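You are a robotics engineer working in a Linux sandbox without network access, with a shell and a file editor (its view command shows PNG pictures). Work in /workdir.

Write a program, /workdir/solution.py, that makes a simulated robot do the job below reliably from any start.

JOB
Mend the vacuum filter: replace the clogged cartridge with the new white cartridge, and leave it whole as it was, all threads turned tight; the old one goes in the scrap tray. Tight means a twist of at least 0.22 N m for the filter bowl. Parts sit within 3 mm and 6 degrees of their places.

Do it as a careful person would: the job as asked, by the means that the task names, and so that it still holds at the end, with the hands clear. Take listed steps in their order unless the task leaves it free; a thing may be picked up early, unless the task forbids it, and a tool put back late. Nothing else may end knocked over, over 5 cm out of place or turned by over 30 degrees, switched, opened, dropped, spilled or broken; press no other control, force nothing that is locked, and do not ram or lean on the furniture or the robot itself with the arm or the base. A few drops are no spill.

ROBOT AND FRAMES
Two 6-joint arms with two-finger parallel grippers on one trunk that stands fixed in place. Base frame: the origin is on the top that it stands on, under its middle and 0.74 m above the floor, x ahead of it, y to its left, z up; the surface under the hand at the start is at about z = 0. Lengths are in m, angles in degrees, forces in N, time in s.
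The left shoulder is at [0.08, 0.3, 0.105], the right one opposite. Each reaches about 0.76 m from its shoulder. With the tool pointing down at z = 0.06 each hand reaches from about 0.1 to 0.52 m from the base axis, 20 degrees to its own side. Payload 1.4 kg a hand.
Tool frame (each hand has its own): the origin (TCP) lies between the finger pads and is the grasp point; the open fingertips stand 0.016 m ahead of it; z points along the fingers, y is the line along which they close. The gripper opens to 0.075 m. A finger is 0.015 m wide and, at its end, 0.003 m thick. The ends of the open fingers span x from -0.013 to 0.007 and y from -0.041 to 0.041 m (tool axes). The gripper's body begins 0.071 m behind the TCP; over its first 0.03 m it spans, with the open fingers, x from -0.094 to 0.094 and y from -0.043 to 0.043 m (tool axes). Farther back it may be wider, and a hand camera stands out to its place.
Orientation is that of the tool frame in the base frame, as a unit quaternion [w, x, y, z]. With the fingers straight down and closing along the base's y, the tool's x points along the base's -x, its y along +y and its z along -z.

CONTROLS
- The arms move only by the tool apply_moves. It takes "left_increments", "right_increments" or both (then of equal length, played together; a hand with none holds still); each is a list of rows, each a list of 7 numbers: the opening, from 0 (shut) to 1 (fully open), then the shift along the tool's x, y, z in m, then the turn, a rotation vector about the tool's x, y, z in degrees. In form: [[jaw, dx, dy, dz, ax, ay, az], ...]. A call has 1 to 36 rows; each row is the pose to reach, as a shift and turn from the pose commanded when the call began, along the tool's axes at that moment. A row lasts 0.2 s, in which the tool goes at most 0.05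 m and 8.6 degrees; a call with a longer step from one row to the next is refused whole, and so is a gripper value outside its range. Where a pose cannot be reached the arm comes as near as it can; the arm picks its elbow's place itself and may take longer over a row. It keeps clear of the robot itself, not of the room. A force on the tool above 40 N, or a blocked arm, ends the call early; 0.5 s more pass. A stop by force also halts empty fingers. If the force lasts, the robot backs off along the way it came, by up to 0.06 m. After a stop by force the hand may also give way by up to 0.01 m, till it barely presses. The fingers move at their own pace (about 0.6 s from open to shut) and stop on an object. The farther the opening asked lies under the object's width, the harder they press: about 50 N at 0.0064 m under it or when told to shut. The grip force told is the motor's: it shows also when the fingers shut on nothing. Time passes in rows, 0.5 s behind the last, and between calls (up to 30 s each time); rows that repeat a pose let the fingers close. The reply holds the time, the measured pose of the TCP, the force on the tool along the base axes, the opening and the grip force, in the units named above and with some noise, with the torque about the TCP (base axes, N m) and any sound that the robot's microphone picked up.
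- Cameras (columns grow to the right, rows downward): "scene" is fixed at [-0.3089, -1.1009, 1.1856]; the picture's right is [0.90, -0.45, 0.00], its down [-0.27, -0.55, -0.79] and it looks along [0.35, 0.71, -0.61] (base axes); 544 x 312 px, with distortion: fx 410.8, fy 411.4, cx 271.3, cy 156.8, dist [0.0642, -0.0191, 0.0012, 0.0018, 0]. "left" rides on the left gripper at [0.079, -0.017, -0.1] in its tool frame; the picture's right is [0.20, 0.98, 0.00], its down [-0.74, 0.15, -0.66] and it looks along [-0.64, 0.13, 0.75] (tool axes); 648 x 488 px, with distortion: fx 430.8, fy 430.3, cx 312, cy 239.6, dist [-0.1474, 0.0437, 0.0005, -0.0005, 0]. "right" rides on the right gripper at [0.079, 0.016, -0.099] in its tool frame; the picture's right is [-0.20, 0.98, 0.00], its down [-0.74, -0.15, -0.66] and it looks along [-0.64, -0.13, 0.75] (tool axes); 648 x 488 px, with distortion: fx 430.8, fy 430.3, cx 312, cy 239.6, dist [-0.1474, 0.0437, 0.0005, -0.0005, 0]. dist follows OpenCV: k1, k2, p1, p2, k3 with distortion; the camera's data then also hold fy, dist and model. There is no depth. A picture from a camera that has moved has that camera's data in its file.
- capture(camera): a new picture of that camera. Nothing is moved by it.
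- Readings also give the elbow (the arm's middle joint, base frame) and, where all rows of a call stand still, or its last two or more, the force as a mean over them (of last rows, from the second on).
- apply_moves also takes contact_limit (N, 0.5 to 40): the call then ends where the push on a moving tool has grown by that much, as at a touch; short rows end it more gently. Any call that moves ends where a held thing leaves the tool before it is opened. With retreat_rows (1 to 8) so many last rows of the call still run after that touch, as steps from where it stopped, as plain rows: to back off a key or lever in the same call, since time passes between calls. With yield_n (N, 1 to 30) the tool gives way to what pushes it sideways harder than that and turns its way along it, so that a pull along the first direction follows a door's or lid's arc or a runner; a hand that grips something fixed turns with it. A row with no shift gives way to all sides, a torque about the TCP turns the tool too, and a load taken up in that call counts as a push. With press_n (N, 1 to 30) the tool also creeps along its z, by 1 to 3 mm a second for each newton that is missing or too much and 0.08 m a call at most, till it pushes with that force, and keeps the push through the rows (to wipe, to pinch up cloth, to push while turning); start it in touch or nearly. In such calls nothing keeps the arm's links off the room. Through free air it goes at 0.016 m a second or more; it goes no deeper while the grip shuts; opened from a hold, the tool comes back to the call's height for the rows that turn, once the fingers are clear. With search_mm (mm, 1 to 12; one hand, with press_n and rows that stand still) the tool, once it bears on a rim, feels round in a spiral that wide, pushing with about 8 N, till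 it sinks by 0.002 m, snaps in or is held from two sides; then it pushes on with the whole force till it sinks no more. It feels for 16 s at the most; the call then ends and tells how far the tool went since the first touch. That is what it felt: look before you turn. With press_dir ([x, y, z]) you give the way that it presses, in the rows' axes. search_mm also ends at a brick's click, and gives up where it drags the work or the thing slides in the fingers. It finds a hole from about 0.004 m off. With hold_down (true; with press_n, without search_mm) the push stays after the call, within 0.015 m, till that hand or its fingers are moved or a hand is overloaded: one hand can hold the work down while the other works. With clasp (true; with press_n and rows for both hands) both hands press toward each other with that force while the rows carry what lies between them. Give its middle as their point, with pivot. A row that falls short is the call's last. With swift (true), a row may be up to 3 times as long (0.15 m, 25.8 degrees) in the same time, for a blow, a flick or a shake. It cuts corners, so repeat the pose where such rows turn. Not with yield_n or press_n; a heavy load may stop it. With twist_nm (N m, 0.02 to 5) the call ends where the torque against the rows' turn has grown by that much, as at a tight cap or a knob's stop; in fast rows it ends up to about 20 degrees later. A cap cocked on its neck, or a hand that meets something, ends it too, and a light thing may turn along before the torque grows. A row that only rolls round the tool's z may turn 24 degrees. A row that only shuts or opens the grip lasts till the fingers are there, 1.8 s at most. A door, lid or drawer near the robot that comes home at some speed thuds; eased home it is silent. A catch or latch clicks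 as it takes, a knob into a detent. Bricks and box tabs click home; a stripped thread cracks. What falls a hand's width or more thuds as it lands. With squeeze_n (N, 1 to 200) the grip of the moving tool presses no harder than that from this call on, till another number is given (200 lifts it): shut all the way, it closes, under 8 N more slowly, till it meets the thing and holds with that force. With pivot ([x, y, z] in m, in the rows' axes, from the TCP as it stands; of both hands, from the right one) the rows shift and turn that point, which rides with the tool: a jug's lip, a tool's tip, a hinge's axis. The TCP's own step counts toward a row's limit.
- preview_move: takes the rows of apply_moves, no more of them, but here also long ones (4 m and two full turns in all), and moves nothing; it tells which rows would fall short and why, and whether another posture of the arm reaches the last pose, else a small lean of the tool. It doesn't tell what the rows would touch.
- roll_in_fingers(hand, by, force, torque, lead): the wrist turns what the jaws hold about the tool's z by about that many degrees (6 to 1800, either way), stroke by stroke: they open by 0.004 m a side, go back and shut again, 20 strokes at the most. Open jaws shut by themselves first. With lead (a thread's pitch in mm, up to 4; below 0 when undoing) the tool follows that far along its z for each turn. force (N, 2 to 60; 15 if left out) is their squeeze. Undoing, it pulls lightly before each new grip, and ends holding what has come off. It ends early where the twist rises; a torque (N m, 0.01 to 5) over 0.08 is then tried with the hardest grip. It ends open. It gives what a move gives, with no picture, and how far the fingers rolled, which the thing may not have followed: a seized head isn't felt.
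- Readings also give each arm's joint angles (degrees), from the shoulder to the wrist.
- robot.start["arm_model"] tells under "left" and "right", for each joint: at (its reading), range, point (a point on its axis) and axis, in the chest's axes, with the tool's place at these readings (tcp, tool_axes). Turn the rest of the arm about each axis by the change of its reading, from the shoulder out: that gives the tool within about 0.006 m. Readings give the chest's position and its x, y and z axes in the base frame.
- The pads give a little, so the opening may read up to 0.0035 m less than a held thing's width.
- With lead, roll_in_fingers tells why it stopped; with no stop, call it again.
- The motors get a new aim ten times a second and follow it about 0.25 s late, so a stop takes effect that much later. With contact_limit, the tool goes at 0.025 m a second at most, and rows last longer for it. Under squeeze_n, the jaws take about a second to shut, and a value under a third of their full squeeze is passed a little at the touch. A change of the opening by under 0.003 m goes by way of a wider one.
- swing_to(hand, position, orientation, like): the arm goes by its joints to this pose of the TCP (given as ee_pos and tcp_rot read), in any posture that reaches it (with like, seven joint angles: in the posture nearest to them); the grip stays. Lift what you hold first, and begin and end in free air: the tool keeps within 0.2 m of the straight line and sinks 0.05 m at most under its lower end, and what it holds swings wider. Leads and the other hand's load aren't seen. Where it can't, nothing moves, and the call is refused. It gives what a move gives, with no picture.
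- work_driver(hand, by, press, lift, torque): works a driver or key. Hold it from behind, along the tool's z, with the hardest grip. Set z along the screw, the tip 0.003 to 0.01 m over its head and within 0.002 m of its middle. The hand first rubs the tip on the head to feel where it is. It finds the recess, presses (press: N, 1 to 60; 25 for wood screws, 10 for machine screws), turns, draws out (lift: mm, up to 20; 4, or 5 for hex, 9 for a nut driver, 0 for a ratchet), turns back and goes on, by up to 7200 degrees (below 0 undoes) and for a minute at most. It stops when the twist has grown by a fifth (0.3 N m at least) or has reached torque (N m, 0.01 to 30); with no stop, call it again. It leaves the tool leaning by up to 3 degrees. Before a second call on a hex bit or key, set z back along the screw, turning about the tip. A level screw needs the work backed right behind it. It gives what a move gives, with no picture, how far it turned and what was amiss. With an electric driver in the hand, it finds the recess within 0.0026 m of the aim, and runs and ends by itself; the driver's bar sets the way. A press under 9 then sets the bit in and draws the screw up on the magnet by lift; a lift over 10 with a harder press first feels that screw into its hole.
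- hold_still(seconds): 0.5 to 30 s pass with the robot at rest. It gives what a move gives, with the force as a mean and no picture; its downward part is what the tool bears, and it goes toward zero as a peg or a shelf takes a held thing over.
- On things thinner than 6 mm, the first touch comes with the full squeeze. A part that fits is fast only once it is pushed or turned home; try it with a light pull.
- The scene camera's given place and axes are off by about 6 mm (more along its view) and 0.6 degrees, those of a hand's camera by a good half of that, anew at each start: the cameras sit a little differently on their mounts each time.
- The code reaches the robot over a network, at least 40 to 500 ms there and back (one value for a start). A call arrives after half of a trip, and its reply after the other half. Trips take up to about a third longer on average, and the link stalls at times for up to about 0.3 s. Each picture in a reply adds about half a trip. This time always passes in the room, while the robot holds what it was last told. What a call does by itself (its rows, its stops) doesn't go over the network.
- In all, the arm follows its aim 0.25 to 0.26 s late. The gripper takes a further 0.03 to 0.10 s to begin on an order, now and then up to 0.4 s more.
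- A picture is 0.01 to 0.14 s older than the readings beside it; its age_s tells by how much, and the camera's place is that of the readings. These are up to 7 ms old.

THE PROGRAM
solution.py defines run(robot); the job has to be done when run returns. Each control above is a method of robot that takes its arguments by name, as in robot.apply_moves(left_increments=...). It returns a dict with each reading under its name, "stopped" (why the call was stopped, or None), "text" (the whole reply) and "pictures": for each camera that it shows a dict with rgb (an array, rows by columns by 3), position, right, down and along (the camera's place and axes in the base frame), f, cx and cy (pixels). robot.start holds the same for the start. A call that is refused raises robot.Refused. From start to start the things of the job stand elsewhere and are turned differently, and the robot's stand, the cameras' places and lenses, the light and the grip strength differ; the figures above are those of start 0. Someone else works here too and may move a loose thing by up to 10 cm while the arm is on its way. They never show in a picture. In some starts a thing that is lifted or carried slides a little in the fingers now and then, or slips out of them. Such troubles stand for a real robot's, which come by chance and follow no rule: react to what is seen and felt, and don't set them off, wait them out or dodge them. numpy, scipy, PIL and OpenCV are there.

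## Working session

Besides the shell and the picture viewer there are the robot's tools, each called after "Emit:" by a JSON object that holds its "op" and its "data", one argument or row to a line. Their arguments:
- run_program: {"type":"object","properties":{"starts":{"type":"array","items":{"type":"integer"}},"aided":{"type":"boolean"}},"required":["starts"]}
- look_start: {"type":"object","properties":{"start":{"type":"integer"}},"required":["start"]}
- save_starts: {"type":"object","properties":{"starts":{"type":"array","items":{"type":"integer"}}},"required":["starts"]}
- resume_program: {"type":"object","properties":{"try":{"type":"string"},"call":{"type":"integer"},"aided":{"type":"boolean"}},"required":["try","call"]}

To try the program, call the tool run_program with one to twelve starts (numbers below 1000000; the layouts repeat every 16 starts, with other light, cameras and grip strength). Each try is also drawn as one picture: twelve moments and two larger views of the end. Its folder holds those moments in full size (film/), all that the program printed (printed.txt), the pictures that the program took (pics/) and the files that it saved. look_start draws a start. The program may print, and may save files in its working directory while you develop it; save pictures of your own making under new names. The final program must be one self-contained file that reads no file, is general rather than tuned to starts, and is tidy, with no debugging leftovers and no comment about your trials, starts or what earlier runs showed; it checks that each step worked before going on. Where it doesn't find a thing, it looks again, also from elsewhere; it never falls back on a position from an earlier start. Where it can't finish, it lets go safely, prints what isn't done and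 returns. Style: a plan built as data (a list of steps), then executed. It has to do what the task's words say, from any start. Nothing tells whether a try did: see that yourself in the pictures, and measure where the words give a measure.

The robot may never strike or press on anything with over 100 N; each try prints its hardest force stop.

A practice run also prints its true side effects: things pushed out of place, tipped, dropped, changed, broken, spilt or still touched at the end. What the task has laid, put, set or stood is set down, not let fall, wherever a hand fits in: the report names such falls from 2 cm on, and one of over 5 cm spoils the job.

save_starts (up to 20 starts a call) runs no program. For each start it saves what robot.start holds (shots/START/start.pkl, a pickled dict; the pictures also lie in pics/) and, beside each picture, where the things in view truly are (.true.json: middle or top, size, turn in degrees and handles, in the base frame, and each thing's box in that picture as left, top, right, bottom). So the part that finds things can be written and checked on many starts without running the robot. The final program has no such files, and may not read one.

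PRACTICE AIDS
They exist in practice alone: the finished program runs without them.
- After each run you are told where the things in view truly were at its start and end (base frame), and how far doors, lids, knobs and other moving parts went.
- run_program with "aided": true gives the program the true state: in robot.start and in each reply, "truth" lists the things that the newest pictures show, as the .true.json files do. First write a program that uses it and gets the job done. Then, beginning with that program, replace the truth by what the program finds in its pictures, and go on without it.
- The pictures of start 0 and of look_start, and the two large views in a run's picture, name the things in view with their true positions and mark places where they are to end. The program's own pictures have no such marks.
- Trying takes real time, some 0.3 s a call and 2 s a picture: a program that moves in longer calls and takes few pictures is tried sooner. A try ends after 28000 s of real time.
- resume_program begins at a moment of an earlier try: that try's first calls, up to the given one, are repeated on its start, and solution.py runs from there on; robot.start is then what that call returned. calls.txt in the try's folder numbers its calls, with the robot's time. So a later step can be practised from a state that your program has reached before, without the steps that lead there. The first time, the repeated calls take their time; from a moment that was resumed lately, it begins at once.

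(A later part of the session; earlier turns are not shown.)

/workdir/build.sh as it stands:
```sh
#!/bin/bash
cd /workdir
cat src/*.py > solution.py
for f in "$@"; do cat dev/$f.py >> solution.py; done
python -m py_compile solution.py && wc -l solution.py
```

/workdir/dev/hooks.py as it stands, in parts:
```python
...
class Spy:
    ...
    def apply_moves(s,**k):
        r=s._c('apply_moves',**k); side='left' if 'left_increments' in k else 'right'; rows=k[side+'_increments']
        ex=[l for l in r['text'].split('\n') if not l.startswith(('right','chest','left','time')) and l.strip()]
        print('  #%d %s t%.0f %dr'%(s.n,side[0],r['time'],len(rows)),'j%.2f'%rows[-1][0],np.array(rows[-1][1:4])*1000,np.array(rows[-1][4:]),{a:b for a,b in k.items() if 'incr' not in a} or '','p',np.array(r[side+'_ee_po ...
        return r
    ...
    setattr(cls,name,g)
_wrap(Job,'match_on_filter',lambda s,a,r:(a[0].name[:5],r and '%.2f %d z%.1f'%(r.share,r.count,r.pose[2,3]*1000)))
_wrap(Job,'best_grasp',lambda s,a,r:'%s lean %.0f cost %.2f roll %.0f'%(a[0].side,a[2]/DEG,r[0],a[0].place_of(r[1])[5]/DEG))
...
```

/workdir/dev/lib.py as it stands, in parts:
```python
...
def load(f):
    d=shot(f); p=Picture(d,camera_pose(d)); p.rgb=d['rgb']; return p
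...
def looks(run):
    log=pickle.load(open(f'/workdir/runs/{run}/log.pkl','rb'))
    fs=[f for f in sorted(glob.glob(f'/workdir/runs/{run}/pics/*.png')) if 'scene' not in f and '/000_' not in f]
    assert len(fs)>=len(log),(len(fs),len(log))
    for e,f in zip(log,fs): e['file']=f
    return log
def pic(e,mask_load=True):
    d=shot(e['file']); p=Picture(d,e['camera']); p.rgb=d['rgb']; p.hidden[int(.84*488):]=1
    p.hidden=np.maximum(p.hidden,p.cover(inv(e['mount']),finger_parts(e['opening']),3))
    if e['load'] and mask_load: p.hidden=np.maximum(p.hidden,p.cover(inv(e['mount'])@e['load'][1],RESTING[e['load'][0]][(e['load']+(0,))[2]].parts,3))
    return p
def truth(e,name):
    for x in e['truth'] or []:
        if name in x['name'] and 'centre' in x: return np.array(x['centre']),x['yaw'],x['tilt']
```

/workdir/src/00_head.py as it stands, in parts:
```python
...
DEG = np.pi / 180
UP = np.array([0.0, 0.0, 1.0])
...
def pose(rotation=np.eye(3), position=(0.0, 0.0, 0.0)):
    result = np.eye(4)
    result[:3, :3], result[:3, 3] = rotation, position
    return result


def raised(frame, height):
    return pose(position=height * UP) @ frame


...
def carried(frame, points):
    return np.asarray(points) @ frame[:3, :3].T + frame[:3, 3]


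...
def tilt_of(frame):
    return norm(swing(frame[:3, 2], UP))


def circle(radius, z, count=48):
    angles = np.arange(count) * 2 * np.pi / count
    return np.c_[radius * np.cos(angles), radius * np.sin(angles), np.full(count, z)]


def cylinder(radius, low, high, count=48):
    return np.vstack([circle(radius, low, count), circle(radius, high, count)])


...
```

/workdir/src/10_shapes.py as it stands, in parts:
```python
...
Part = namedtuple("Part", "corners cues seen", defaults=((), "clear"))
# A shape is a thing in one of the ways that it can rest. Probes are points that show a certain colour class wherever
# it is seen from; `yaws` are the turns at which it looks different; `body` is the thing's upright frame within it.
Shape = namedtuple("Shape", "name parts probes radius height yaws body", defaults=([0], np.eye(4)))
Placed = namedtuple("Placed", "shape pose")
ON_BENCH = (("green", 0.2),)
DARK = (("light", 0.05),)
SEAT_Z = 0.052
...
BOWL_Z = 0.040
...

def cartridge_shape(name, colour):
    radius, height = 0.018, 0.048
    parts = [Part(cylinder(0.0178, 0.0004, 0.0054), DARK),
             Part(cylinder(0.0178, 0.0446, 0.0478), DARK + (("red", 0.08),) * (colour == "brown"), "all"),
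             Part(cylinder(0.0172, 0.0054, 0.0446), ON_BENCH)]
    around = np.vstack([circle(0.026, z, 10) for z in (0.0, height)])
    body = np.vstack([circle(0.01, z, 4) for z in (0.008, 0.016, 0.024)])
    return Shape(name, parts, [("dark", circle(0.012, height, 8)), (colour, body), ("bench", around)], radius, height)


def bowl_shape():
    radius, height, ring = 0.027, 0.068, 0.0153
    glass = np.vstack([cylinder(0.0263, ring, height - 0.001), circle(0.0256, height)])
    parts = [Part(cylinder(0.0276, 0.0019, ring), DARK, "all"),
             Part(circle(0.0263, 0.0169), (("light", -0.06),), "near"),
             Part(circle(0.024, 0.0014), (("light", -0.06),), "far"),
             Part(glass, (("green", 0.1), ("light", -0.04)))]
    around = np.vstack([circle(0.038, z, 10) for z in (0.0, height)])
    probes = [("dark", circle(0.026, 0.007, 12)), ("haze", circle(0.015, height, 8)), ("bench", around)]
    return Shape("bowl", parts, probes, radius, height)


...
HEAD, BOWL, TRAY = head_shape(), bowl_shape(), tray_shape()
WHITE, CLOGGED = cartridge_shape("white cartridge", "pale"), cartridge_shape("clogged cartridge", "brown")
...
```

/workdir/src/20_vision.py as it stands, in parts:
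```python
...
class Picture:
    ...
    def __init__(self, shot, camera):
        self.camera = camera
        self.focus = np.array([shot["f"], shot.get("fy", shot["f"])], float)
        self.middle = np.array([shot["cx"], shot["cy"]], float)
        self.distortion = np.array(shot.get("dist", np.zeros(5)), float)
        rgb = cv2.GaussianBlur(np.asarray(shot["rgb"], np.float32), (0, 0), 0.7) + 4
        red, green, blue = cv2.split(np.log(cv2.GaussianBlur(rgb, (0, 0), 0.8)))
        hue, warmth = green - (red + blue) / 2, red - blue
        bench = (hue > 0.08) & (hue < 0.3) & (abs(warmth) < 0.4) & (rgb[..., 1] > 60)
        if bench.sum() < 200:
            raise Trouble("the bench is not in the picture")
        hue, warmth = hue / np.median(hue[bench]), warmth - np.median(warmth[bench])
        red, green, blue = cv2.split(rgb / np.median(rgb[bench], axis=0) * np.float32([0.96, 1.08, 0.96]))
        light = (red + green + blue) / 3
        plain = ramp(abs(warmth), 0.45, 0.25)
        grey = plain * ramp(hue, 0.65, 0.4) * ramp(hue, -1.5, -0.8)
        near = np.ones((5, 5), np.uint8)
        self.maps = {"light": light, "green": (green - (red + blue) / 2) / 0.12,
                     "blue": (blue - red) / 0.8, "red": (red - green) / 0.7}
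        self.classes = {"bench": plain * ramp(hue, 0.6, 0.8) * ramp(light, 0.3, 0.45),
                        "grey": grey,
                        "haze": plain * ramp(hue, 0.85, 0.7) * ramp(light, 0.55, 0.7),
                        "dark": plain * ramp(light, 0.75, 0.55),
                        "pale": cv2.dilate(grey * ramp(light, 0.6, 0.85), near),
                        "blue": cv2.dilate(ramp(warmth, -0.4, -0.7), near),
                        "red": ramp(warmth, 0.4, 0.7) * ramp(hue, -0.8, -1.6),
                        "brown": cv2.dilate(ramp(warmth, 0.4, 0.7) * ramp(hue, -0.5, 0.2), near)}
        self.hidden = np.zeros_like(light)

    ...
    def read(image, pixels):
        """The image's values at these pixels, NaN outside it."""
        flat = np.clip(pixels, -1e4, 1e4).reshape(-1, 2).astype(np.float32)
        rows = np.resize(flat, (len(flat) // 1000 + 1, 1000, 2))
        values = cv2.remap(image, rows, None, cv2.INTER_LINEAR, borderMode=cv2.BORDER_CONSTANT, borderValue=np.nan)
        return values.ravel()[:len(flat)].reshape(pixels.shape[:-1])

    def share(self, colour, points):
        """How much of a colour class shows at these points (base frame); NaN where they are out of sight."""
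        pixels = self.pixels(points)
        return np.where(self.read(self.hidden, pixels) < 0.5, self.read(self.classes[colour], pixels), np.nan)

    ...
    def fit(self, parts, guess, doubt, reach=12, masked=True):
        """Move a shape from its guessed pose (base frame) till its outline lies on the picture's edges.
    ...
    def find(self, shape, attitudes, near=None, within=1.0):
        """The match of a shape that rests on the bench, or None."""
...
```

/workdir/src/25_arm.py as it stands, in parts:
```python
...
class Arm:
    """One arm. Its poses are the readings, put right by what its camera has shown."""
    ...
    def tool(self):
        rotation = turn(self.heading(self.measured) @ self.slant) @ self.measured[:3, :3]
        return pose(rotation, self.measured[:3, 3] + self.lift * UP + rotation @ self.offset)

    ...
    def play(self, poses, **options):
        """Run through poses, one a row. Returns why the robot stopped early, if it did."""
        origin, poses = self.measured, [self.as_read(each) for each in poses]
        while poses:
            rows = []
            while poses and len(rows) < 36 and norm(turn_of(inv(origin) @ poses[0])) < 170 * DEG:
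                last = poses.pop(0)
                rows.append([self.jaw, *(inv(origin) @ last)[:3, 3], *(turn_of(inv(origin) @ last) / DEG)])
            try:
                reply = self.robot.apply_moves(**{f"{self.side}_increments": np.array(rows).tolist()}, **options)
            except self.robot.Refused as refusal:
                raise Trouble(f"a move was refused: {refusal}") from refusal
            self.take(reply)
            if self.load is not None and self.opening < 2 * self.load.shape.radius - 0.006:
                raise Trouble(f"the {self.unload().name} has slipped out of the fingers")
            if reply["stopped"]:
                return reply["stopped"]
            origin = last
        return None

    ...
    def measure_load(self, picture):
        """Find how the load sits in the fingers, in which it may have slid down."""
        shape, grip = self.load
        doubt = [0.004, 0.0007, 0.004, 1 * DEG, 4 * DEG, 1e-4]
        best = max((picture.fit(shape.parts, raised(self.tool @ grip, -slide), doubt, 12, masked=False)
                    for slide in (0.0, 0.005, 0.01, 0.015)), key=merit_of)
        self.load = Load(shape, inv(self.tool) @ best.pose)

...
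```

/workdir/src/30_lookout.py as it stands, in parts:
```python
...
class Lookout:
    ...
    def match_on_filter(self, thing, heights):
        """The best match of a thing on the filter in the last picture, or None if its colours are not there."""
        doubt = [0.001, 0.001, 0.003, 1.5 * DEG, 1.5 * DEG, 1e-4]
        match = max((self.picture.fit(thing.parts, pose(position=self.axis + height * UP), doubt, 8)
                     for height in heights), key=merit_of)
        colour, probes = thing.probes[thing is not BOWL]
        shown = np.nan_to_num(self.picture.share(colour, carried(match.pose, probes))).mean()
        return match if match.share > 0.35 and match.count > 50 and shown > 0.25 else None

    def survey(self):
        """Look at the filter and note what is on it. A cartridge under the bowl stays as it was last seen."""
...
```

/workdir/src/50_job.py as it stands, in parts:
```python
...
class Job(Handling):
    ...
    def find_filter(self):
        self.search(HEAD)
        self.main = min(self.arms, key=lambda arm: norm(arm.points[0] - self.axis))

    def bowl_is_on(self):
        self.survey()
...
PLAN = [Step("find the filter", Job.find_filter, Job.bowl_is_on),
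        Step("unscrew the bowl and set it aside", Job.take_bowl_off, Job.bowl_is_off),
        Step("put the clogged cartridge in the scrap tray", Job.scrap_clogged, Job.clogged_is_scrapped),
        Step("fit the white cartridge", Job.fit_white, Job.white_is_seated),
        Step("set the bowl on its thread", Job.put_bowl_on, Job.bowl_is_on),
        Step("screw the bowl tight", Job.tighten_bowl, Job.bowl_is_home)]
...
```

```bash
cd /workdir && cat dev/t10.py; echo ------; cat dev/lib.py; echo -----; cat dev/v.sh; echo ----; cat dev/mont.py; ls runs dev
```

```text
exec(open('dev/lib.py').read())
rng=np.random.default_rng(0)
P=WHITE.parts
foot=P[0]._replace(cues=ON_BENCH+(("light",.4),))
V={'A':P,'B':[foot,P[1],P[2]]}
for z in (.0035,.0045,.0055): V['C%.1f'%(z*1000)]=V['B']+[Part(circle(.0172,z),(("filled",-.3),),'near')]
res={k:[] for k in V}
for run in sorted(glob.glob('runs/013*'))+['runs/012_start4']:
    L=[e for e in looks(run[5:]) if e['load'] and 'white' in e['load'][0] and e['side']=='left']
    axis=truth(L[0],'white'); ref=None; n=0
    for e in L:
        p=pic(e); p.maps['filled']=cv2.morphologyEx(p.maps['light'],cv2.MORPH_CLOSE,cv2.getStructuringElement(cv2.MORPH_ELLIPSE,(25,25)))
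        if 'found' not in e:
            ref=e['load'][1]; n=0; continue
        n+=1
        if n>5: continue
        for k,parts in V.items():
            G=e['tool']@ref@pose(turn([0,rng.normal()*1.5*DEG,0]),[rng.normal()*.001,0,rng.normal()*.002])
            m=max((p.fit(parts,raised(G,-s),[0.004, 0.0007, 0.004, 1 * DEG, 4 * DEG, 1e-4],12,False) for s in (0,.005)),key=merit_of)
            D=inv(ref)@inv(e['tool'])@m.pose; res[k].append([int(run.split('start')[1]),*(D[:3,3]*1000),turn_of(D)[1]/DEG,m.share])
for k,r in res.items():
    r=np.array(r); print(k,'median',np.median(r[:,1:],0),'x:',' '.join('%.1f'%v for v in r[:,1]))
print(r[:,0])
------
import glob,json,sys,pickle,os,time,warnings
for _f in sorted(glob.glob('/workdir/src/*.py')): exec(compile(open(_f).read(),_f,'exec'))
np.set_printoptions(precision=1,suppress=True,linewidth=200)
def shot(f):
    d=json.load(open(f.replace('.png','.json'))); d['rgb']=cv2.imread(f)[...,::-1].copy(); return d
def load(f):
    d=shot(f); p=Picture(d,camera_pose(d)); p.rgb=d['rgb']; return p
def nominal(side):
    s=1 if side=='left' else -1
    al=unit(np.array([-0.6433,0.1333*s,0.7539])); rt=unit(np.array([0.2029*s,0.9792,0])); rt=unit(rt-al*(rt@al))
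    return pose(np.array([rt,np.cross(al,rt),al]).T,[0.079,-0.0164*s,-0.0998])
def draw(p,items,k=2,reach=3):
    im=cv2.resize(p.rgb[...,::-1],None,fx=k,fy=k,interpolation=cv2.INTER_CUBIC)
    for parts,T,masked in items:
        P,uv,n,d=p.edge_points(inv(p.camera)@T,parts,reach,masked)
        for q,v in zip(uv,d): cv2.circle(im,tuple(np.round(q*k+(k-1)/2).astype(int)),max(1,int(k*.8)),(255,0,255) if np.isnan(v) else (0,255,255) if abs(v)<.7 else (0,0,255) if v>0 else (255,0,0),-1)
    return im
SH={s.name:s for s in (WHITE,CLOGGED,BOWL,TRAY,HEAD)}
def looks(run):
    log=pickle.load(open(f'/workdir/runs/{run}/log.pkl','rb'))
    fs=[f for f in sorted(glob.glob(f'/workdir/runs/{run}/pics/*.png')) if 'scene' not in f and '/000_' not in f]
    assert len(fs)>=len(log),(len(fs),len(log))
    for e,f in zip(log,fs): e['file']=f
    return log
def pic(e,mask_load=True):
    d=shot(e['file']); p=Picture(d,e['camera']); p.rgb=d['rgb']; p.hidden[int(.84*488):]=1
    p.hidden=np.maximum(p.hidden,p.cover(inv(e['mount']),finger_parts(e['opening']),3))
    if e['load'] and mask_load: p.hidden=np.maximum(p.hidden,p.cover(inv(e['mount'])@e['load'][1],RESTING[e['load'][0]][(e['load']+(0,))[2]].parts,3))
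    return p
def truth(e,name):
    for x in e['truth'] or []:
        if name in x['name'] and 'centre' in x: return np.array(x['centre']),x['yaw'],x['tilt']
-----
#!/bin/bash
# v.sh run from to : compact log
awk -v a=$2 -v b=$3 '{ if ($1 ~ /^#/) n=substr($1,2)+0; if (n>=a && n<=b) print }' /workdir/runs/$1/log.txt | sed "s/'//g; s/  */ /g; s/\[ /[/g; s/ q4.*q6 [-0-9]*//; s/stopped in row [0-9]* (.* hand): /STOP /; s/contact_limit/cl/; s/the force on the tool changed.*//; s/; the commanded.*//; s/-0\. /0 /g; s/\. / /g" | cut -c1-${W:-160}
----
import sys,cv2,numpy as np,glob,os
out=sys.argv[1]; cols=int(sys.argv[2]); sc=float(sys.argv[3]); fs=sys.argv[4:]
ims=[]
for f in fs:
    im=cv2.imread(f)
    h,w=im.shape[:2]; k=min(648/w,488/h)*sc
    im=cv2.resize(im,None,fx=k,fy=k,interpolation=cv2.INTER_AREA if k<1 else cv2.INTER_CUBIC)
    c=np.zeros((int(488*sc)+1,int(648*sc)+1,3),np.uint8); c[:im.shape[0],:im.shape[1]]=im
    lab=f.replace('runs/','').replace('/pics','').replace('.png','')
    cv2.putText(c,lab,(4,14),0,0.45,(0,0,0),3); cv2.putText(c,lab,(4,14),0,0.45,(0,255,255),1); ims.append(c)
while len(ims)%cols: ims.append(np.zeros_like(ims[0]))
cv2.imwrite(out,np.vstack([np.hstack(ims[i:i+cols]) for i in range(0,len(ims),cols)]))
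dev:
ba.py
ba2.py
base0.py
cam.py
fing.py
hooks.py
kin.py
lg.sh
lib.py
mont.py
shapefit.py
t1.py
t10.py
t2.py
t3.py
t4.py
t5.py
t6.py
t7.py
t8.py
t9.py
v.sh
vis0.py

runs:
002_start1
003_start3
004_start3
005_start3
006_start3
007_start3
008_start0
009_start0
009_start1
009_start2
010_start0
010_start1
010_start2
011_start0
012_start10
012_start4
013_start22
013_start23
013_start24
013_start25
013_start26
013_start27
```

```bash
cd /workdir && python - <<'E'
import re
s=open('src/10_shapes.py').read()
old=s[s.index('def cartridge_shape'):s.index('    around = np.vstack([circle(0.026, z, 10)')]
new='''def cartridge_shape(name, colour):
    """A pleated tube between two dark caps. The clean pleats' lower end shows even where the cap is lost in the dark."""
    radius, height = 0.018, 0.048
    foot, top = cylinder(0.0178, 0.0004, 0.0054), cylinder(0.0178, 0.0446, 0.0478)
    parts = [Part(cylinder(0.0172, 0.0054, 0.0446), ON_BENCH)]
    if colour == "pale":
        parts += [Part(foot, ON_BENCH + (("light", 0.4),)), Part(top, DARK, "all"),
                  Part(circle(0.0172, 0.0055), (("filled", -0.3),), "near")]
    else:
        parts += [Part(foot, DARK), Part(top, DARK + (("red", 0.08),), "all")]
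'''
s=s.replace(old,new)
open('src/10_shapes.py','w').write(s)
s=open('src/20_vision.py').read()
s=s.replace('''                     "blue": (blue - red) / 0.8, "red": (red - green) / 0.7}''','''                     "blue": (blue - red) / 0.8, "red": (red - green) / 0.7,
                     "filled": cv2.morphologyEx(light, cv2.MORPH_CLOSE, cv2.getStructuringElement(cv2.MORPH_ELLIPSE, (25, 25)))}''')
open('src/20_vision.py','w').write(s)
E
cat > dev/t11.py <<'E'
exec(open('dev/lib.py').read())
OLD=WHITE._replace(parts=[Part(cylinder(0.0178, 0.0004, 0.0054), DARK),Part(cylinder(0.0178, 0.0446, 0.0478), DARK , "all"),Part(cylinder(0.0172, 0.0054, 0.0446), ON_BENCH)])
for run in sorted(glob.glob('runs/013*'))+['runs/012_start4']:
    out=[]
    for e in looks(run[5:]):
        if e['load'] and 'white' in e['load'][0]: continue
        t=truth(e,'white')
        if t is None: continue
        p=pic(e)
        if t[0][2]<0.04:
            a=[p.find(S,[np.eye(4)],t[0],0.05) for S in (OLD,WHITE)]
            if a[0] is None and a[1] is None: continue
            out.append('B '+' / '.join('None' if m is None else '%.2f %d'%m[1:] for m in a)+('' if None in a else ' d%s'%np.round((a[0].pose-a[1].pose)[:3,3]*1000,1)))
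        elif 'found' in e and not e['load'] and e['tool'][2,3]>.14 and truth(e,'bowl') is not None and truth(e,'bowl')[0][2]<.05:
            G=pose(position=e['found'][:3,3]+SEAT_Z*UP)
            a=[p.fit(S.parts,G,[0.001, 0.001, 0.003, 1.5 * DEG, 1.5 * DEG, 1e-4],8) for S in (OLD,WHITE)]
            out.append('F '+' / '.join('%.2f %d z%.1f'%(*m[1:],m.pose[2,3]*1000) for m in a))
    print(run); print('\n'.join('   '+o for o in out))
E
time python dev/t11.py
```

```text
runs/013_start22
   B 0.94 44 / 0.85 45 d[-0.2  0.4  0.2]
   B 0.93 43 / 0.82 45 d[-0.3  0.1  0. ]
   B 0.95 35 / 0.83 35 d[ 5.3 -1.6 -4.1]
   B 0.96 78 / 0.84 77 d[-0.6  0.7  0.6]
   B 0.96 49 / 0.76 50 d[-0.2  0.1  0.1]
   B 0.95 86 / 0.88 88 d[-0.3  0.1  0.2]
   B 0.96 131 / 0.93 140 d[-0.1 -0.   0.1]
   B 0.93 154 / 0.91 171 d[-0.1 -0.   0. ]
   F 0.73 85 z52.7 / 0.57 71 z52.5
runs/013_start23
   B 0.99 92 / 0.88 91 d[0.  0.7 0.6]
   B 0.95 107 / 0.82 101 d[0.  0.2 0.2]
   B 0.80 109 / 0.71 103 d[0.1 0.6 0.3]
   B 0.85 141 / 0.70 131 d[ 0. -0. -0.]
   F 0.62 69 z51.6 / 0.53 63 z51.4
runs/013_start24
   B 0.88 52 / 0.77 50 d[-0.2  0.3  0.3]
   B 0.91 90 / 0.84 89 d[-0.2  0.3  0.3]
   B 0.94 105 / 0.87 105 d[-0.2  0.2  0.2]
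   B 0.92 134 / 0.78 129 d[-0.   0.1  0. ]
   B 0.68 50 / None
   B 0.94 85 / 0.87 87 d[-0.3  0.1  0.2]
   B 0.92 92 / 0.83 91 d[-0.2  0.3  0.3]
   B 0.95 111 / 0.88 112 d[-0.2  0.2  0.2]
   B 0.95 133 / 0.80 128 d[-0.  0.  0.]
   B 0.96 46 / 0.87 46 d[ 0.5 -0.9 -1.4]
   B 0.91 96 / 0.83 94 d[-0.3  0.1  0.2]
   B 0.94 91 / 0.96 94 d[-0.3  0.1  0.2]
   B 0.94 129 / 0.90 132 d[-0.1  0.2  0.1]
   B 0.97 159 / 0.85 159 d[-0.1  0.1  0. ]
   B 0.91 96 / 0.84 97 d[-0.2  0.3  0.3]
   B 0.90 90 / 0.90 90 d[-0.2  0.1  0.1]
   B 0.96 128 / 0.91 132 d[-0.1  0.   0.1]
   B 0.94 155 / 0.83 156 d[-0.1  0.   0. ]
   F 0.76 85 z51.4 / 0.57 69 z51.4
runs/013_start25
   B 0.93 76 / 0.89 79 d[-0.7  0.1  0.4]
   B 0.89 56 / 0.82 58 d[-1.   0.3  0.8]
   B 0.87 47 / 0.65 41 d[-1.9  0.1  2.4]
   B 0.91 143 / 0.80 143 d[-0.2  0.1  0.1]
   B 0.91 49 / 0.85 53 d[-0.7  0.3  0.5]
   B 0.91 60 / 0.76 60 d[-3.4  1.9  4.1]
   B 0.88 59 / 0.77 60 d[-0.  -0.  -0.2]
   B 0.91 86 / 0.89 90 d[-0.5  0.3  0.4]
   B 0.89 124 / 0.86 127 d[-0.3 -0.1  0.1]
   B 0.97 169 / 0.86 172 d[-0.1  0.   0.1]
   F 0.76 87 z52.4 / 0.52 64 z52.1
runs/013_start26
   B 0.96 45 / 0.82 47 d[-0.3  0.4  0.2]
   B 0.99 66 / 0.84 66 d[-0.2  0.5  0.3]
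   B 0.98 44 / 0.80 45 d[-0.3  0.5  0.3]
   B 1.00 57 / 0.78 53 d[-0.2  0.6  0.5]
   B 1.00 41 / 0.80 41 d[ 0.2 -0.2 -0.2]
   B 0.95 90 / 0.99 92 d[-0.2 -0.2  0.2]
   B 0.94 126 / 0.92 128 d[-0.2 -0.   0.1]
   B 0.85 127 / 0.74 128 d[-0.  0.  0.]
   B 0.92 88 / 0.91 92 d[-0.3  0.3  0.3]
   B 0.91 123 / 0.85 123 d[-0.2  0.2  0.1]
   B 0.94 162 / 0.82 161 d[-0.1  0.1  0.1]
   F 0.77 86 z52.2 / 0.57 70 z51.9
runs/013_start27
   B 0.88 60 / 0.78 59 d[-0.4  1.1  0.9]
   B 0.92 88 / 0.94 90 d[-0.2 -0.   0.2]
   B 0.91 125 / 0.84 125 d[-0.1 -0.   0.1]
   B 0.90 150 / 0.80 151 d[-0. -0.  0.]
   B 0.86 82 / 0.84 86 d[-0.3  0.6  0.4]
   B 0.90 127 / 0.86 129 d[-0.3  0.2  0.2]
   B 0.93 167 / 0.79 162 d[-0.1  0.1  0.1]
   B 0.91 167 / 0.78 164 d[-0.1  0.1  0.1]
   B 0.91 161 / 0.77 153 d[-0.2  0.2  0.1]
   F 0.70 78 z51.7 / 0.50 62 z51.4
runs/012_start4
   B 0.65 60 / 0.62 61 d[-0.   0.1  0. ]
   B 0.93 74 / 0.77 64 d[-0.6  0.4  0.5]
   B 0.96 88 / 0.96 88 d[-0.5  0.4  0.5]
   B 0.94 137 / 0.97 140 d[-0.3  0.1  0.1]
   B 0.95 40 / 0.87 41 d[-2.2  0.6  3. ]
   B 0.95 40 / 0.91 40 d[-0.4 -0.1  0. ]
   B 0.90 85 / 0.90 89 d[-0.3  0.2  0.1]
   B 0.92 123 / 0.91 126 d[-0.2  0.   0.1]
   B 0.96 157 / 0.85 159 d[-0.2  0.   0.1]
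   F 0.72 78 z52.1 / 0.50 60 z51.9
real	0m30.294s
user	0m29.842s
sys	0m0.288s
```

```bash
cd /workdir && python - <<'E'
s=open('src/10_shapes.py').read()
old=s[s.index('def cartridge_shape'):s.index('def bowl_shape')]
new='''def cartridge_shape(name, colour):
    """A pleated tube between two dark caps."""
    radius, height = 0.018, 0.048
    foot = Part(cylinder(0.0178, 0.0004, 0.0054), DARK)
    top = Part(cylinder(0.0178, 0.0446, 0.0478), DARK + (("red", 0.08),) * (colour == "brown"), "all")
    pleats = Part(cylinder(0.0172, 0.0054, 0.0446), ON_BENCH)
    around = np.vstack([circle(0.026, z, 10) for z in (0.0, height)])
    body = np.vstack([circle(0.01, z, 4) for z in (0.008, 0.016, 0.024)])
    probes = [("dark", circle(0.012, height, 8)), (colour, body), ("bench", around)]
    # Over the dark boss the foot's own outline is lost, but the lower end of clean pleats stands out.
    held = [foot._replace(cues=ON_BENCH + (("light", 0.4),)), top, pleats,
            Part(circle(0.0172, 0.0055), (("filled", -0.3),), "near")]
    return Shape(name, [foot, top, pleats], probes, radius, height, held=held if colour == "pale" else None)


'''
s=s.replace(old,new)
s=s.replace('''# it is seen from; `yaws` are the turns at which it looks different; `body` is the thing's upright frame within it.
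Shape = namedtuple("Shape", "name parts probes radius height yaws body", defaults=([0], np.eye(4)))''','''# it is seen from; `yaws` are the turns at which it looks different; `body` is the thing's upright frame within it;
# `held` are the parts to go by when it is in the hand, if they differ.
Shape = namedtuple("Shape", "name parts probes radius height yaws body held", defaults=([0], np.eye(4), None))''')
open('src/10_shapes.py','w').write(s)
s=open('src/25_arm.py').read()
s=s.replace('picture.fit(shape.parts, raised(self.tool @ grip, -slide)','picture.fit(shape.held or shape.parts, raised(self.tool @ grip, -slide)')
open('src/25_arm.py','w').write(s)
E
cat > dev/t12.py <<'E'
exec(open('dev/lib.py').read())
# margins of on-filter matches in survey pictures
for run in sorted(glob.glob('runs/013*'))+['runs/012_start4']:
    out=[]
    for e in looks(run[5:]):
        if e['load'] or 'found' not in e or e['tool'][2,3]<.14: continue
        if e['fit'][1]<250: continue
        p=pic(e); axis=e['found'][:3,3]
        on=[n for n in ('bowl','clog','white') if truth(e,n) is not None and truth(e,n)[0][2]>.05]
        row=[]
        for thing,heights in ((BOWL, (BOWL_Z, BOWL_Z + 0.006)), (CLOGGED, (SEAT_Z,)), (WHITE, (SEAT_Z,))):
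            m=max((p.fit(thing.parts, pose(position=axis + h * UP), [0.001, 0.001, 0.003, 1.5 * DEG, 1.5 * DEG, 1e-4], 8) for h in heights), key=merit_of)
            colour, probes = thing.probes[thing is not BOWL]
            row.append('%s %.2f %3d c%.2f z%.1f'%(thing.name[0],m.share,m.count,np.nan_to_num(p.share(colour, carried(m.pose, probes))).mean(),m.pose[2,3]*1000))
        out.append('%-18s'%'+'.join(on)+' | '.join(row))
    print(run); print('\n'.join('   '+o for o in out))
E
time python dev/t12.py
```

```text
runs/013_start22
   bowl+clog         b 0.59 110 c0.61 z39.7 | c 0.44  50 c0.00 z51.1 | w 0.44  50 c0.44 z51.1
   clog              b 0.05  10 c0.83 z39.0 | c 0.75  87 c0.67 z53.4 | w 0.66  76 c0.00 z53.4
runs/013_start23

runs/013_start24

runs/013_start25
   bowl+white        b 0.68 128 c0.83 z40.6 | c 0.53  60 c0.00 z52.1 | w 0.53  60 c0.62 z52.1
runs/013_start26

runs/013_start27

runs/012_start4

real	0m0.680s
user	0m0.866s
sys	0m0.016s
```

```bash
cd /workdir && python - <<'E'
s=open('dev/t12.py').read()
s=s.replace("    for e in looks(run[5:]):\n","    L=looks(run[5:]); ax=next(e for e in L if 'found' in e)['found'][:3,3]\n    for e in L:\n").replace("if e['fit'][1]<250: continue","if norm(e['found'][:3,3]-ax)>.025 or e['tool'][2,3]<.148: continue")
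open('dev/t12.py','w').write(s)
E
python dev/t12.py
```

```text
runs/013_start22
   bowl+clog         b 0.59 110 c0.61 z39.7 | c 0.44  50 c0.00 z51.1 | w 0.44  50 c0.44 z51.1
   clog              b 0.05  10 c0.83 z39.0 | c 0.75  87 c0.67 z53.4 | w 0.66  76 c0.00 z53.4
   white             b 0.09  16 c0.83 z36.8 | c 0.73  85 c0.00 z52.7 | w 0.73  85 c0.67 z52.7
   bowl+white        b 0.66 127 c0.60 z46.2 | c 0.52  59 c0.00 z52.7 | w 0.52  59 c0.78 z52.7
   bowl+white        b 0.71 132 c0.60 z40.6 | c 0.53  61 c0.00 z52.6 | w 0.53  61 c0.77 z52.6
runs/013_start23
   bowl+clog         b 0.49  90 c0.72 z43.7 | c 0.36  41 c0.00 z56.3 | w 0.33  38 c0.57 z56.6
   clog              b 0.07  13 c0.83 z40.7 | c 0.65  74 c0.58 z51.4 | w 0.58  65 c0.01 z51.3
   white             b 0.07  13 c0.83 z44.8 | c 0.62  69 c0.00 z51.6 | w 0.62  69 c0.59 z51.6
   bowl+white        b 0.55 103 c0.71 z45.8 | c 0.52  56 c0.00 z51.6 | w 0.52  56 c0.78 z51.6
   bowl+white        b 0.66 117 c0.71 z40.1 | c 0.50  57 c0.00 z52.0 | w 0.50  57 c0.69 z52.0
runs/013_start24
   bowl+clog         b 0.63 118 c0.79 z40.6 | c 0.40  45 c0.00 z52.3 | w 0.40  45 c0.12 z52.3
   clog              b 0.08  14 c0.83 z39.5 | c 0.79  89 c0.67 z52.8 | w 0.66  74 c0.00 z52.7
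                     b 0.10  18 c0.92 z43.0 | c 0.00   0 c0.00 z52.0 | w 0.00   0 c0.00 z52.0
   white             b 0.11  19 c0.94 z41.6 | c 0.76  85 c0.00 z51.4 | w 0.76  85 c0.54 z51.4
   bowl+white        b 0.52  98 c0.69 z46.6 | c 0.51  57 c0.00 z52.4 | w 0.51  57 c0.53 z52.4
   bowl+white        b 0.65 122 c0.70 z40.9 | c 0.54  61 c0.00 z52.5 | w 0.54  61 c0.61 z52.5
runs/013_start25
   bowl+clog         b 0.42  78 c0.85 z38.4 | c 0.38  43 c0.00 z48.7 | w 0.38  43 c0.21 z48.7
   clog              b 0.08  15 c0.98 z38.9 | c 0.81  93 c0.60 z51.3 | w 0.70  80 c0.00 z51.4
   white             b 0.10  18 c1.00 z40.3 | c 0.76  87 c0.00 z52.4 | w 0.76  87 c0.57 z52.4
   bowl+white        b 0.64 125 c0.83 z46.4 | c 0.50  58 c0.00 z52.1 | w 0.50  58 c0.68 z52.1
   bowl+white        b 0.68 128 c0.83 z40.6 | c 0.53  60 c0.00 z52.1 | w 0.53  60 c0.62 z52.1
runs/013_start26
   bowl+clog         b 0.50  89 c0.82 z38.3 | c 0.45  49 c0.00 z50.2 | w 0.45  49 c0.29 z50.2
   clog              b 0.14  26 c1.00 z40.7 | c 0.77  88 c0.58 z53.4 | w 0.67  76 c0.00 z53.4
   white             b 0.15  26 c1.00 z39.6 | c 0.77  86 c0.00 z52.2 | w 0.77  86 c0.58 z52.2
   bowl+white        b 0.53 100 c0.82 z46.5 | c 0.49  55 c0.00 z52.0 | w 0.49  55 c0.65 z52.0
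   bowl+white        b 0.57 104 c0.83 z40.2 | c 0.52  58 c0.00 z52.1 | w 0.52  58 c0.60 z52.1
runs/013_start27
   bowl+clog         b 0.67 126 c0.72 z42.4 | c 0.35  41 c0.00 z54.2 | w 0.35  41 c0.23 z54.2
   clog              b 0.08  15 c0.96 z40.0 | c 0.72  82 c0.58 z52.0 | w 0.61  69 c0.00 z52.0
   white             b 0.09  17 c0.99 z39.8 | c 0.70  78 c0.00 z51.7 | w 0.70  78 c0.58 z51.7
   bowl+white        b 0.53 103 c0.73 z46.3 | c 0.50  56 c0.00 z51.9 | w 0.50  56 c0.70 z51.9
   bowl+white        b 0.64 121 c0.73 z40.5 | c 0.52  59 c0.00 z51.7 | w 0.52  59 c0.65 z51.7
runs/012_start4
   bowl+clog         b 0.29  54 c0.76 z45.5 | c 0.12  13 c0.00 z53.4 | w 0.12  13 c0.33 z53.4
   clog              b 0.15  26 c0.98 z40.8 | c 0.65  71 c0.58 z51.5 | w 0.51  56 c0.00 z51.4
                     b 0.18  30 c0.95 z42.4 | c 0.09  10 c0.00 z52.8 | w 0.09  10 c0.05 z52.8
                     b 0.14  24 c0.93 z40.9 | c 0.00   0 c0.00 z52.0 | w 0.00   0 c0.05 z52.0
                     b 0.13  23 c0.93 z40.5 | c 0.00   0 c0.00 z52.0 | w 0.00   0 c0.06 z52.0
   white             b 0.11  19 c0.97 z40.3 | c 0.72  78 c0.00 z52.1 | w 0.72  78 c0.58 z52.1
   bowl+white        b 0.54  98 c0.77 z46.3 | c 0.50  56 c0.00 z52.3 | w 0.50  56 c0.75 z52.3
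   bowl+white        b 0.65 114 c0.76 z40.7 | c 0.52  57 c0.00 z51.9 | w 0.52  57 c0.68 z51.9
```

```bash
cd /workdir && cat > dev/t13.py <<'E'
exec(open('dev/lib.py').read())
for run in sorted(glob.glob('runs/013*'))+['runs/012_start4','runs/012_start10']:
    L=looks(run[5:]); e=next(e for e in L if 'found' in e)
    p=pic(e); G=e['found']; row=[run[5:],'first %.2f %d'%e['fit']]
    scr=[Part(cylinder(BOWL.radius, SEAT_Z, BOWL_Z + BOWL.height))]
    for it in range(4):
        m=max((p.fit(BOWL.parts, G@pose(position=h * UP), [0.001, 0.001, 0.003, 1.5 * DEG, 1.5 * DEG, 1e-4], 8) for h in (BOWL_Z, BOWL_Z + 0.006)), key=merit_of)
        row.append('b %.2f z%.1f'%(m.share,(inv(G)@m.pose)[2,3]*1000))
        h=p.fit(HEAD.parts+scr,G,[0.004, 0.004, 0.003, 1.2 * DEG, 1.2 * DEG, 2 * DEG],14); 
        row.append('| h %.2f %d dt%.1f'%(h.share,h.count,tilt_of(inv(G)@h.pose)/DEG)); G=h.pose
    print(*row)
E
python dev/t13.py
```

```text
013_start22 first 0.97 250 b 0.58 z39.9 | h 0.98 255 dt1.5 b 0.68 z40.2 | h 0.97 254 dt0.3 b 0.68 z40.1 | h 0.97 252 dt0.1 b 0.68 z40.3 | h 0.97 252 dt0.0
013_start23 first 0.98 228 b 0.47 z44.2 | h 0.97 230 dt2.0 b 0.64 z40.1 | h 0.97 230 dt0.2 b 0.63 z40.2 | h 0.98 230 dt0.0 b 0.64 z40.2 | h 0.98 228 dt0.0
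013_start24 first 0.99 249 b 0.61 z40.6 | h 0.99 249 dt0.5 b 0.63 z40.3 | h 0.99 249 dt0.1 b 0.63 z40.3 | h 0.99 249 dt0.0 b 0.63 z40.3 | h 0.99 249 dt0.0
013_start25 first 1.00 244 b 0.45 z38.6 | h 1.00 244 dt1.9 b 0.70 z40.6 | h 1.00 241 dt0.4 b 0.70 z40.4 | h 1.00 242 dt0.1 b 0.70 z40.4 | h 1.00 245 dt0.0
013_start26 first 1.00 232 b 0.49 z38.3 | h 1.00 230 dt1.5 b 0.60 z40.4 | h 1.00 232 dt0.5 b 0.60 z40.2 | h 1.00 232 dt0.1 b 0.60 z40.1 | h 1.00 232 dt0.0
013_start27 first 0.97 226 b 0.65 z42.2 | h 0.96 224 dt0.5 b 0.65 z39.9 | h 0.97 226 dt0.1 b 0.65 z39.9 | h 0.97 224 dt0.0 b 0.65 z39.9 | h 0.98 227 dt0.0
012_start4 first 0.99 231 b 0.30 z45.8 | h 0.96 224 dt3.2 b 0.57 z39.9 | h 0.99 231 dt0.6 b 0.56 z40.2 | h 0.99 231 dt0.1 b 0.56 z40.2 | h 0.99 231 dt0.0
012_start10 first 0.98 218 b 0.46 z37.3 | h 0.98 220 dt1.7 b 0.59 z40.3 | h 0.98 218 dt0.4 b 0.59 z40.2 | h 0.98 218 dt0.1 b 0.59 z40.1 | h 0.97 217 dt0.0
```

```bash
cd /workdir && python - <<'E'
s=open('src/50_job.py').read()
s=s.replace('''        self.main = min(self.arms, key=lambda arm: norm(arm.points[0] - self.axis))
''','''        self.main = min(self.arms, key=lambda arm: norm(arm.points[0] - self.axis))
        self.survey()
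''')
open('src/50_job.py','w').write(s)
s=open('src/30_lookout.py').read()
s=s.replace("match.count > 50 and shown","match.count > 40 and shown")
open('src/30_lookout.py','w').write(s)
E
cat > dev/drop.py <<'E'

# ---- practice drops: open the fingers in mid carry
DROP_STEPS=__STEPS__
_play=Arm.play; _co2=carry_out; _st={'left':None,'rng':None}
def carry_out(job,step):
    if _st['rng'] is None: _st['rng']=np.random.default_rng(int(np.asarray(job.arm.robot.start['pictures']['left']['rgb']).sum())+__SEED__)
    i=PLAN.index(step); _st['left']=int(_st['rng'].integers(*DROP_STEPS[i])) if i in DROP_STEPS else None; _st['job']=job
    return _co2(job,step)
def play(self,poses,**o):
    job=_st.get('job')
    if self.load is not None and _st['left'] is not None and not o:
        foot=(self.tool@self.load.grip)[:3,3]
        if norm((foot-job.axis)[:2])>.01 or foot[2]>.08:
            if len(poses)>_st['left']:
                n=_st['left']; _st['left']=None
                if n: _play(self,poses[:n])
                print('PRACTICE DROP',self.load.shape.name,(self.tool@self.load.grip)[:3,3]*1000)
                w=(self.opening+.005)/.075
                self.robot.apply_moves(**{self.side+'_increments':[[w,0,0,0,0,0,0]]})
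                self.robot.apply_moves(**{self.side+'_increments':[[0,0,0,0,0,0,0]]})
                return _play(self,[self.tool])
            _st['left']-=len(poses)
    return _play(self,poses,**o)
Arm.play=play
E
cat > dev/mk.sh <<'E'
#!/bin/bash
# mk.sh "{1:(2,20)}" seed
cd /workdir; sed "s/__STEPS__/$1/; s/__SEED__/${2:-0}/" dev/drop.py > dev/drop_.py; ./build.sh hooks drop_
E
chmod +x dev/mk.sh; dev/mk.sh "{2:(3,16),3:(0,16)}" 0; dev/v.sh 013_start22 25 75 | grep -v "level\|look\|load" | cut -c1-110
```

```text
1253 solution.py
 #25 l t48 2r j0.00 [0.1 0.1 -5 ] [0 0 0.] p [318.5 201.2 82.2] F [-6.1, -0.4, -10.2] Tz 0.01 w51.5 
 #26 l t49 1r j0.96 [0 0 0.] [0 0 -0.] p [317 201.3 85.1] F [2.1, -0.4, -0.3] Tz 0.06 w71.7 
 #27 l t54 24r j0.96 [2.1 -2.9 6.8] [0 -0.6 159.9] p [317.3 197.6 78.1] F [4.2, -0.6, 1.6] Tz 0.04 w71.7 
 #28 l t56 1r j0.00 [0 0 0.] [0 0 0.] {squeeze_n: 30} p [319.5 196.8 78 ] F [3.9, -1.1, 0.6] Tz 0.03 w52.0 
 #29 l t61 22r j0.00 [4.9 -1.9 -1 ] [0 0.7 -160.3] p [318.9 201 80.7] F [5.1, -0.8, 1.6] Tz -0.09 w52.2 
 #30 l t62 2r j0.00 [0.2 0 -5 ] [0 0 -0.] p [318.4 201.1 81.3] F [-3.8, -0.5, -11.4] Tz -0.02 w52.2 
 #31 l t63 1r j0.96 [0 0 0.] [0 0 0.] p [317.2 201.7 84 ] F [-1.5, 0.4, -0.8] Tz -0.02 w71.9 
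 #32 l t69 24r j0.96 [2.5 -2.9 5.8] [-0.5 -0.7 160.1] p [317.2 198.8 78.4] F [4.2, -1.7, 0.6] Tz 0.03 w71.9 
 #33 l t70 1r j0.96 [-0.4 0.7 0 ] [-0.3 -0.5 0.4] p [317.3 199.1 78.2] F [1.1, -0.9, 0.6] Tz 0.03 w71.9 
 #34 l t70 1r j0.96 [-0.6 0.6 -0.1] [0 0.1 0 ] p [317.9 197.9 78.5] F [-4.2, 3.7, -2.5] Tz -0.05 w71.9 
 #35 l t72 1r j0.00 [0 0 0.] [0 0 -0.] {squeeze_n: 30} p [319.8 196.9 78.6] F [1.8, 0.7, -0.1] Tz 0.05 w52.2 
 #36 l t77 22r j0.00 [4.5 -2.3 -0.9] [0.2 0.7 -160.3] p [318.9 200.9 81.1] F [2.1, -0.6, 6.3] Tz -0.08 w52.1 
 #37 l t78 2r j0.00 [0.2 0 -5 ] [0 0 0.] p [318.5 200.7 81.7] F [-4.7, 0.5, -9.3] Tz 0.0 w52.1 
 #38 l t80 1r j0.96 [0 0 0.] [0 0 -0.] p [318.8 200.7 81.3] F [2.5, -0.3, 0.1] Tz 0.01 w72.0 
 #39 l t85 24r j0.96 [2.6 -0.9 3.1] [-0.9 0.5 159.4] p [316.4 199.2 81.1] F [2.7, -0.5, 0.8] Tz 0.03 w72.0 
 #40 l t86 1r j0.96 [-0.9 2 2.8] [-0.7 -0.7 1 ] p [318.3 198.1 78.7] F [3.2, -1.9, 0.2] Tz 0.02 w72.0 
 #41 l t88 1r j0.00 [0 0 0.] [0 0 -0.] {squeeze_n: 30} p [320.1 197.6 78.7] F [0.8, -0.1, -0.5] Tz 0.0 w51.8 
 #42 l t93 22r j0.00 [3.2 -2.6 -0.9] [-0.3 0.8 -160.6] p [318.7 200.6 80.7] F [5.0, 0.3, 6.8] Tz -0.08 w51.4 
 #43 l t94 2r j0.00 [0.1 0 -5 ] [0 0 -0.] p [318.7 201 81.7] F [-4.0, -0.3, -9.6] Tz -0.02 w51.4 
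 #44 l t95 1r j0.96 [0 0 0.] [0 0 -0.] p [316 201.7 83.9] F [-0.6, -1.3, -1.5] Tz -0.03 w71.8 
 #45 l t101 24r j0.96 [2 -3.9 5.6] [-0.2 -0.4 160.2] p [318.3 198.4 78.4] F [2.2, 0.1, 1.0] Tz 0.01 w71.8 
 #46 l t102 1r j0.00 [0 0 0.] [0 0 -0.] {squeeze_n: 30} p [320 198 78.3] F [-2.5, 3.5, 1.1] Tz -0.04 w51.1 
 #47 l t108 22r j0.00 [2.2 -2.7 -0.9] [0.3 0 -160.4] p [318.7 200 81 ] F [5.1, -3.7, 5.0] Tz -0.1 w51.0 
 #48 l t108 2r j0.00 [0.1 0 -5 ] [0 0 -0.] p [318.1 199.8 81.5] F [-7.5, -0.3, -12.2] Tz 0.03 w51.0 
 #49 l t110 1r j0.96 [0 0 0.] [0 0 0.] p [317.5 200.3 83.9] F [0.0, -1.0, -1.8] Tz -0.02 w72.3 
 #50 l t115 24r j0.96 [1.5 -1.8 5.6] [-0.4 -0.3 160.4] p [317.1 198.8 78.8] F [3.6, -2.3, 1.4] Tz 0.03 w72.3 
 #51 l t116 1r j0.96 [-0.4 0.7 0.3] [0 -0.3 0.4] p [317.5 198.4 79 ] F [-0.1, 0.3, 0.3] Tz -0.03 w72.3 
 #52 l t118 1r j0.00 [0 0 0.] [0 0 -0.] {squeeze_n: 30} p [320 198.4 78.8] F [-2.8, -0.2, -0.2] Tz 0.02 w52.2 
 #53 l t123 22r j0.00 [1.6 -2.7 -0.9] [-0.1 0.8 -160.4] p [318.1 200.3 81.1] F [0.9, -0.4, 2.5] Tz -0.03 w51.4
 #54 l t124 2r j0.00 [0.1 0 -5 ] [0 0 0.] p [317.8 201.1 83.3] F [-0.6, -0.3, -2.2] Tz 0.0 w51.4 
 #55 l t125 1r j0.96 [0 0 0.] [0 0 -0.] p [316.1 200.9 84.6] F [-1.5, 0.8, -1.4] Tz 0.01 w72.5 
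 #56 l t130 24r j0.96 [1.3 -3.4 6.3] [0 -0.6 160.1] p [316.8 197.9 78.5] F [2.6, -0.9, 1.2] Tz 0.02 w72.5 
 #57 l t131 1r j0.96 [0.2 0.8 0.1] [-0.1 0.2 0.2] p [317.8 198.2 78.1] F [0.5, 0.4, -0.3] Tz 0.01 w72.5 
 #58 l t133 1r j0.00 [0 0 0.] [0 0 0.] {squeeze_n: 30} p [319.8 197.6 77.9] F [-4.1, 2.2, 0.5] Tz -0.04 w51.3 
 #59 l t138 22r j0.00 [3.1 -2.4 -0.9] [0.1 0.5 -160.4] p [318.4 200.3 80.5] F [3.8, -0.6, 4.1] Tz -0.08 w51.3 
 #60 l t139 2r j0.00 [0.1 0 -5 ] [0 0 -0.] p [317.4 200.5 83.1] F [-0.5, 0.3, -1.9] Tz 0.02 w51.3 
 #61 l t140 1r j0.96 [0 0 0.] [0 0 0.] p [317.3 200.2 84.2] F [-0.8, 0.5, -0.3] Tz 0.02 w72.4 
 #62 l t146 24r j0.96 [1.3 -2 5.9] [0 -0.2 160.2] p [317.8 198.5 78 ] F [1.9, -0.8, -0.3] Tz 0.05 w72.4 
 #63 l t147 1r j0.00 [0 0 0.] [0 0 -0.] {squeeze_n: 30} p [319.6 198.9 78.2] F [-0.8, 1.3, 0.1] Tz 0.0 w51.9 
 #64 l t153 22r j0.00 [0.6 -2.4 -0.9] [0.5 0.1 -160 ] p [317.4 199.3 80.1] F [-2.7, 1.8, 1.2] Tz -0.08 w51.9 
 #65 l t154 2r j0.00 [0.1 0 -5 ] [0 0 -0.] p [317.1 199.3 83.3] F [-1.3, 0.8, -2.0] Tz -0.08 w51.9 
 #66 l t158 17r j0.00 [1.3 0.7 -63.9] [-0.1 -0.3 -0.4] {cl: 15} p [315.8 200.8 147.4] F [-3.0, 0.5, -3.1] Tz -
 #67 l t162 19r j0.00 [179.8 43.6 -1.8] [-1.1 0.3 120.7] p [185.5 68.3 154.1] F [-1.2, 2.1, -3.5] Tz 0.04 w51.
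 best_roll [150 10 0.] cost 0.08 roll 0
 #69 l t164 5r j0.00 [-36 -57.9 1.4] [-0.2 0.2 11.2] p [152.6 9 153.6] F [-1.9, 4.9, -4.1] Tz 0.07 w51.9 
 #70 l t166 5r j0.00 [-1.1 0.4 71 ] [-0.3 0.5 0 ] p [151.1 9.2 84.7] F [-0.2, -0.2, 1.0] Tz -0.03 w51.9 
 #72 l t168 5r j0.00 [-2 2.1 38.3] [0 -0.3 -0.1] p [152.4 8.2 45.9] F [0.0, -0.4, 1.6] Tz 0.03 w51.9 
 #73 l t170 7r j0.00 [0 -0.8 20.3] [0.2 0.1 0 ] {cl: 9} p [151.2 8.8 35.8] F [-0.7, 3.3, 0.0] Tz -0.02 w51.9 S
 #74 l t171 1r j0.96 [0 0 0.] [0 0 -0.] p [151.8 8.3 36 ] F [-0.4, 2.0, -0.1] Tz -0.03 w72.0 
 #75 l t173 5r j0.96 [1.2 -1.4 -63.3] [0 0 0.] p [152.5 8.2 96.9] F [0.0, -0.4, -0.7] Tz 0.01 w72.0 
```

```bash
cd /workdir && ./build.sh hooks
```

```text
1229 solution.py
```

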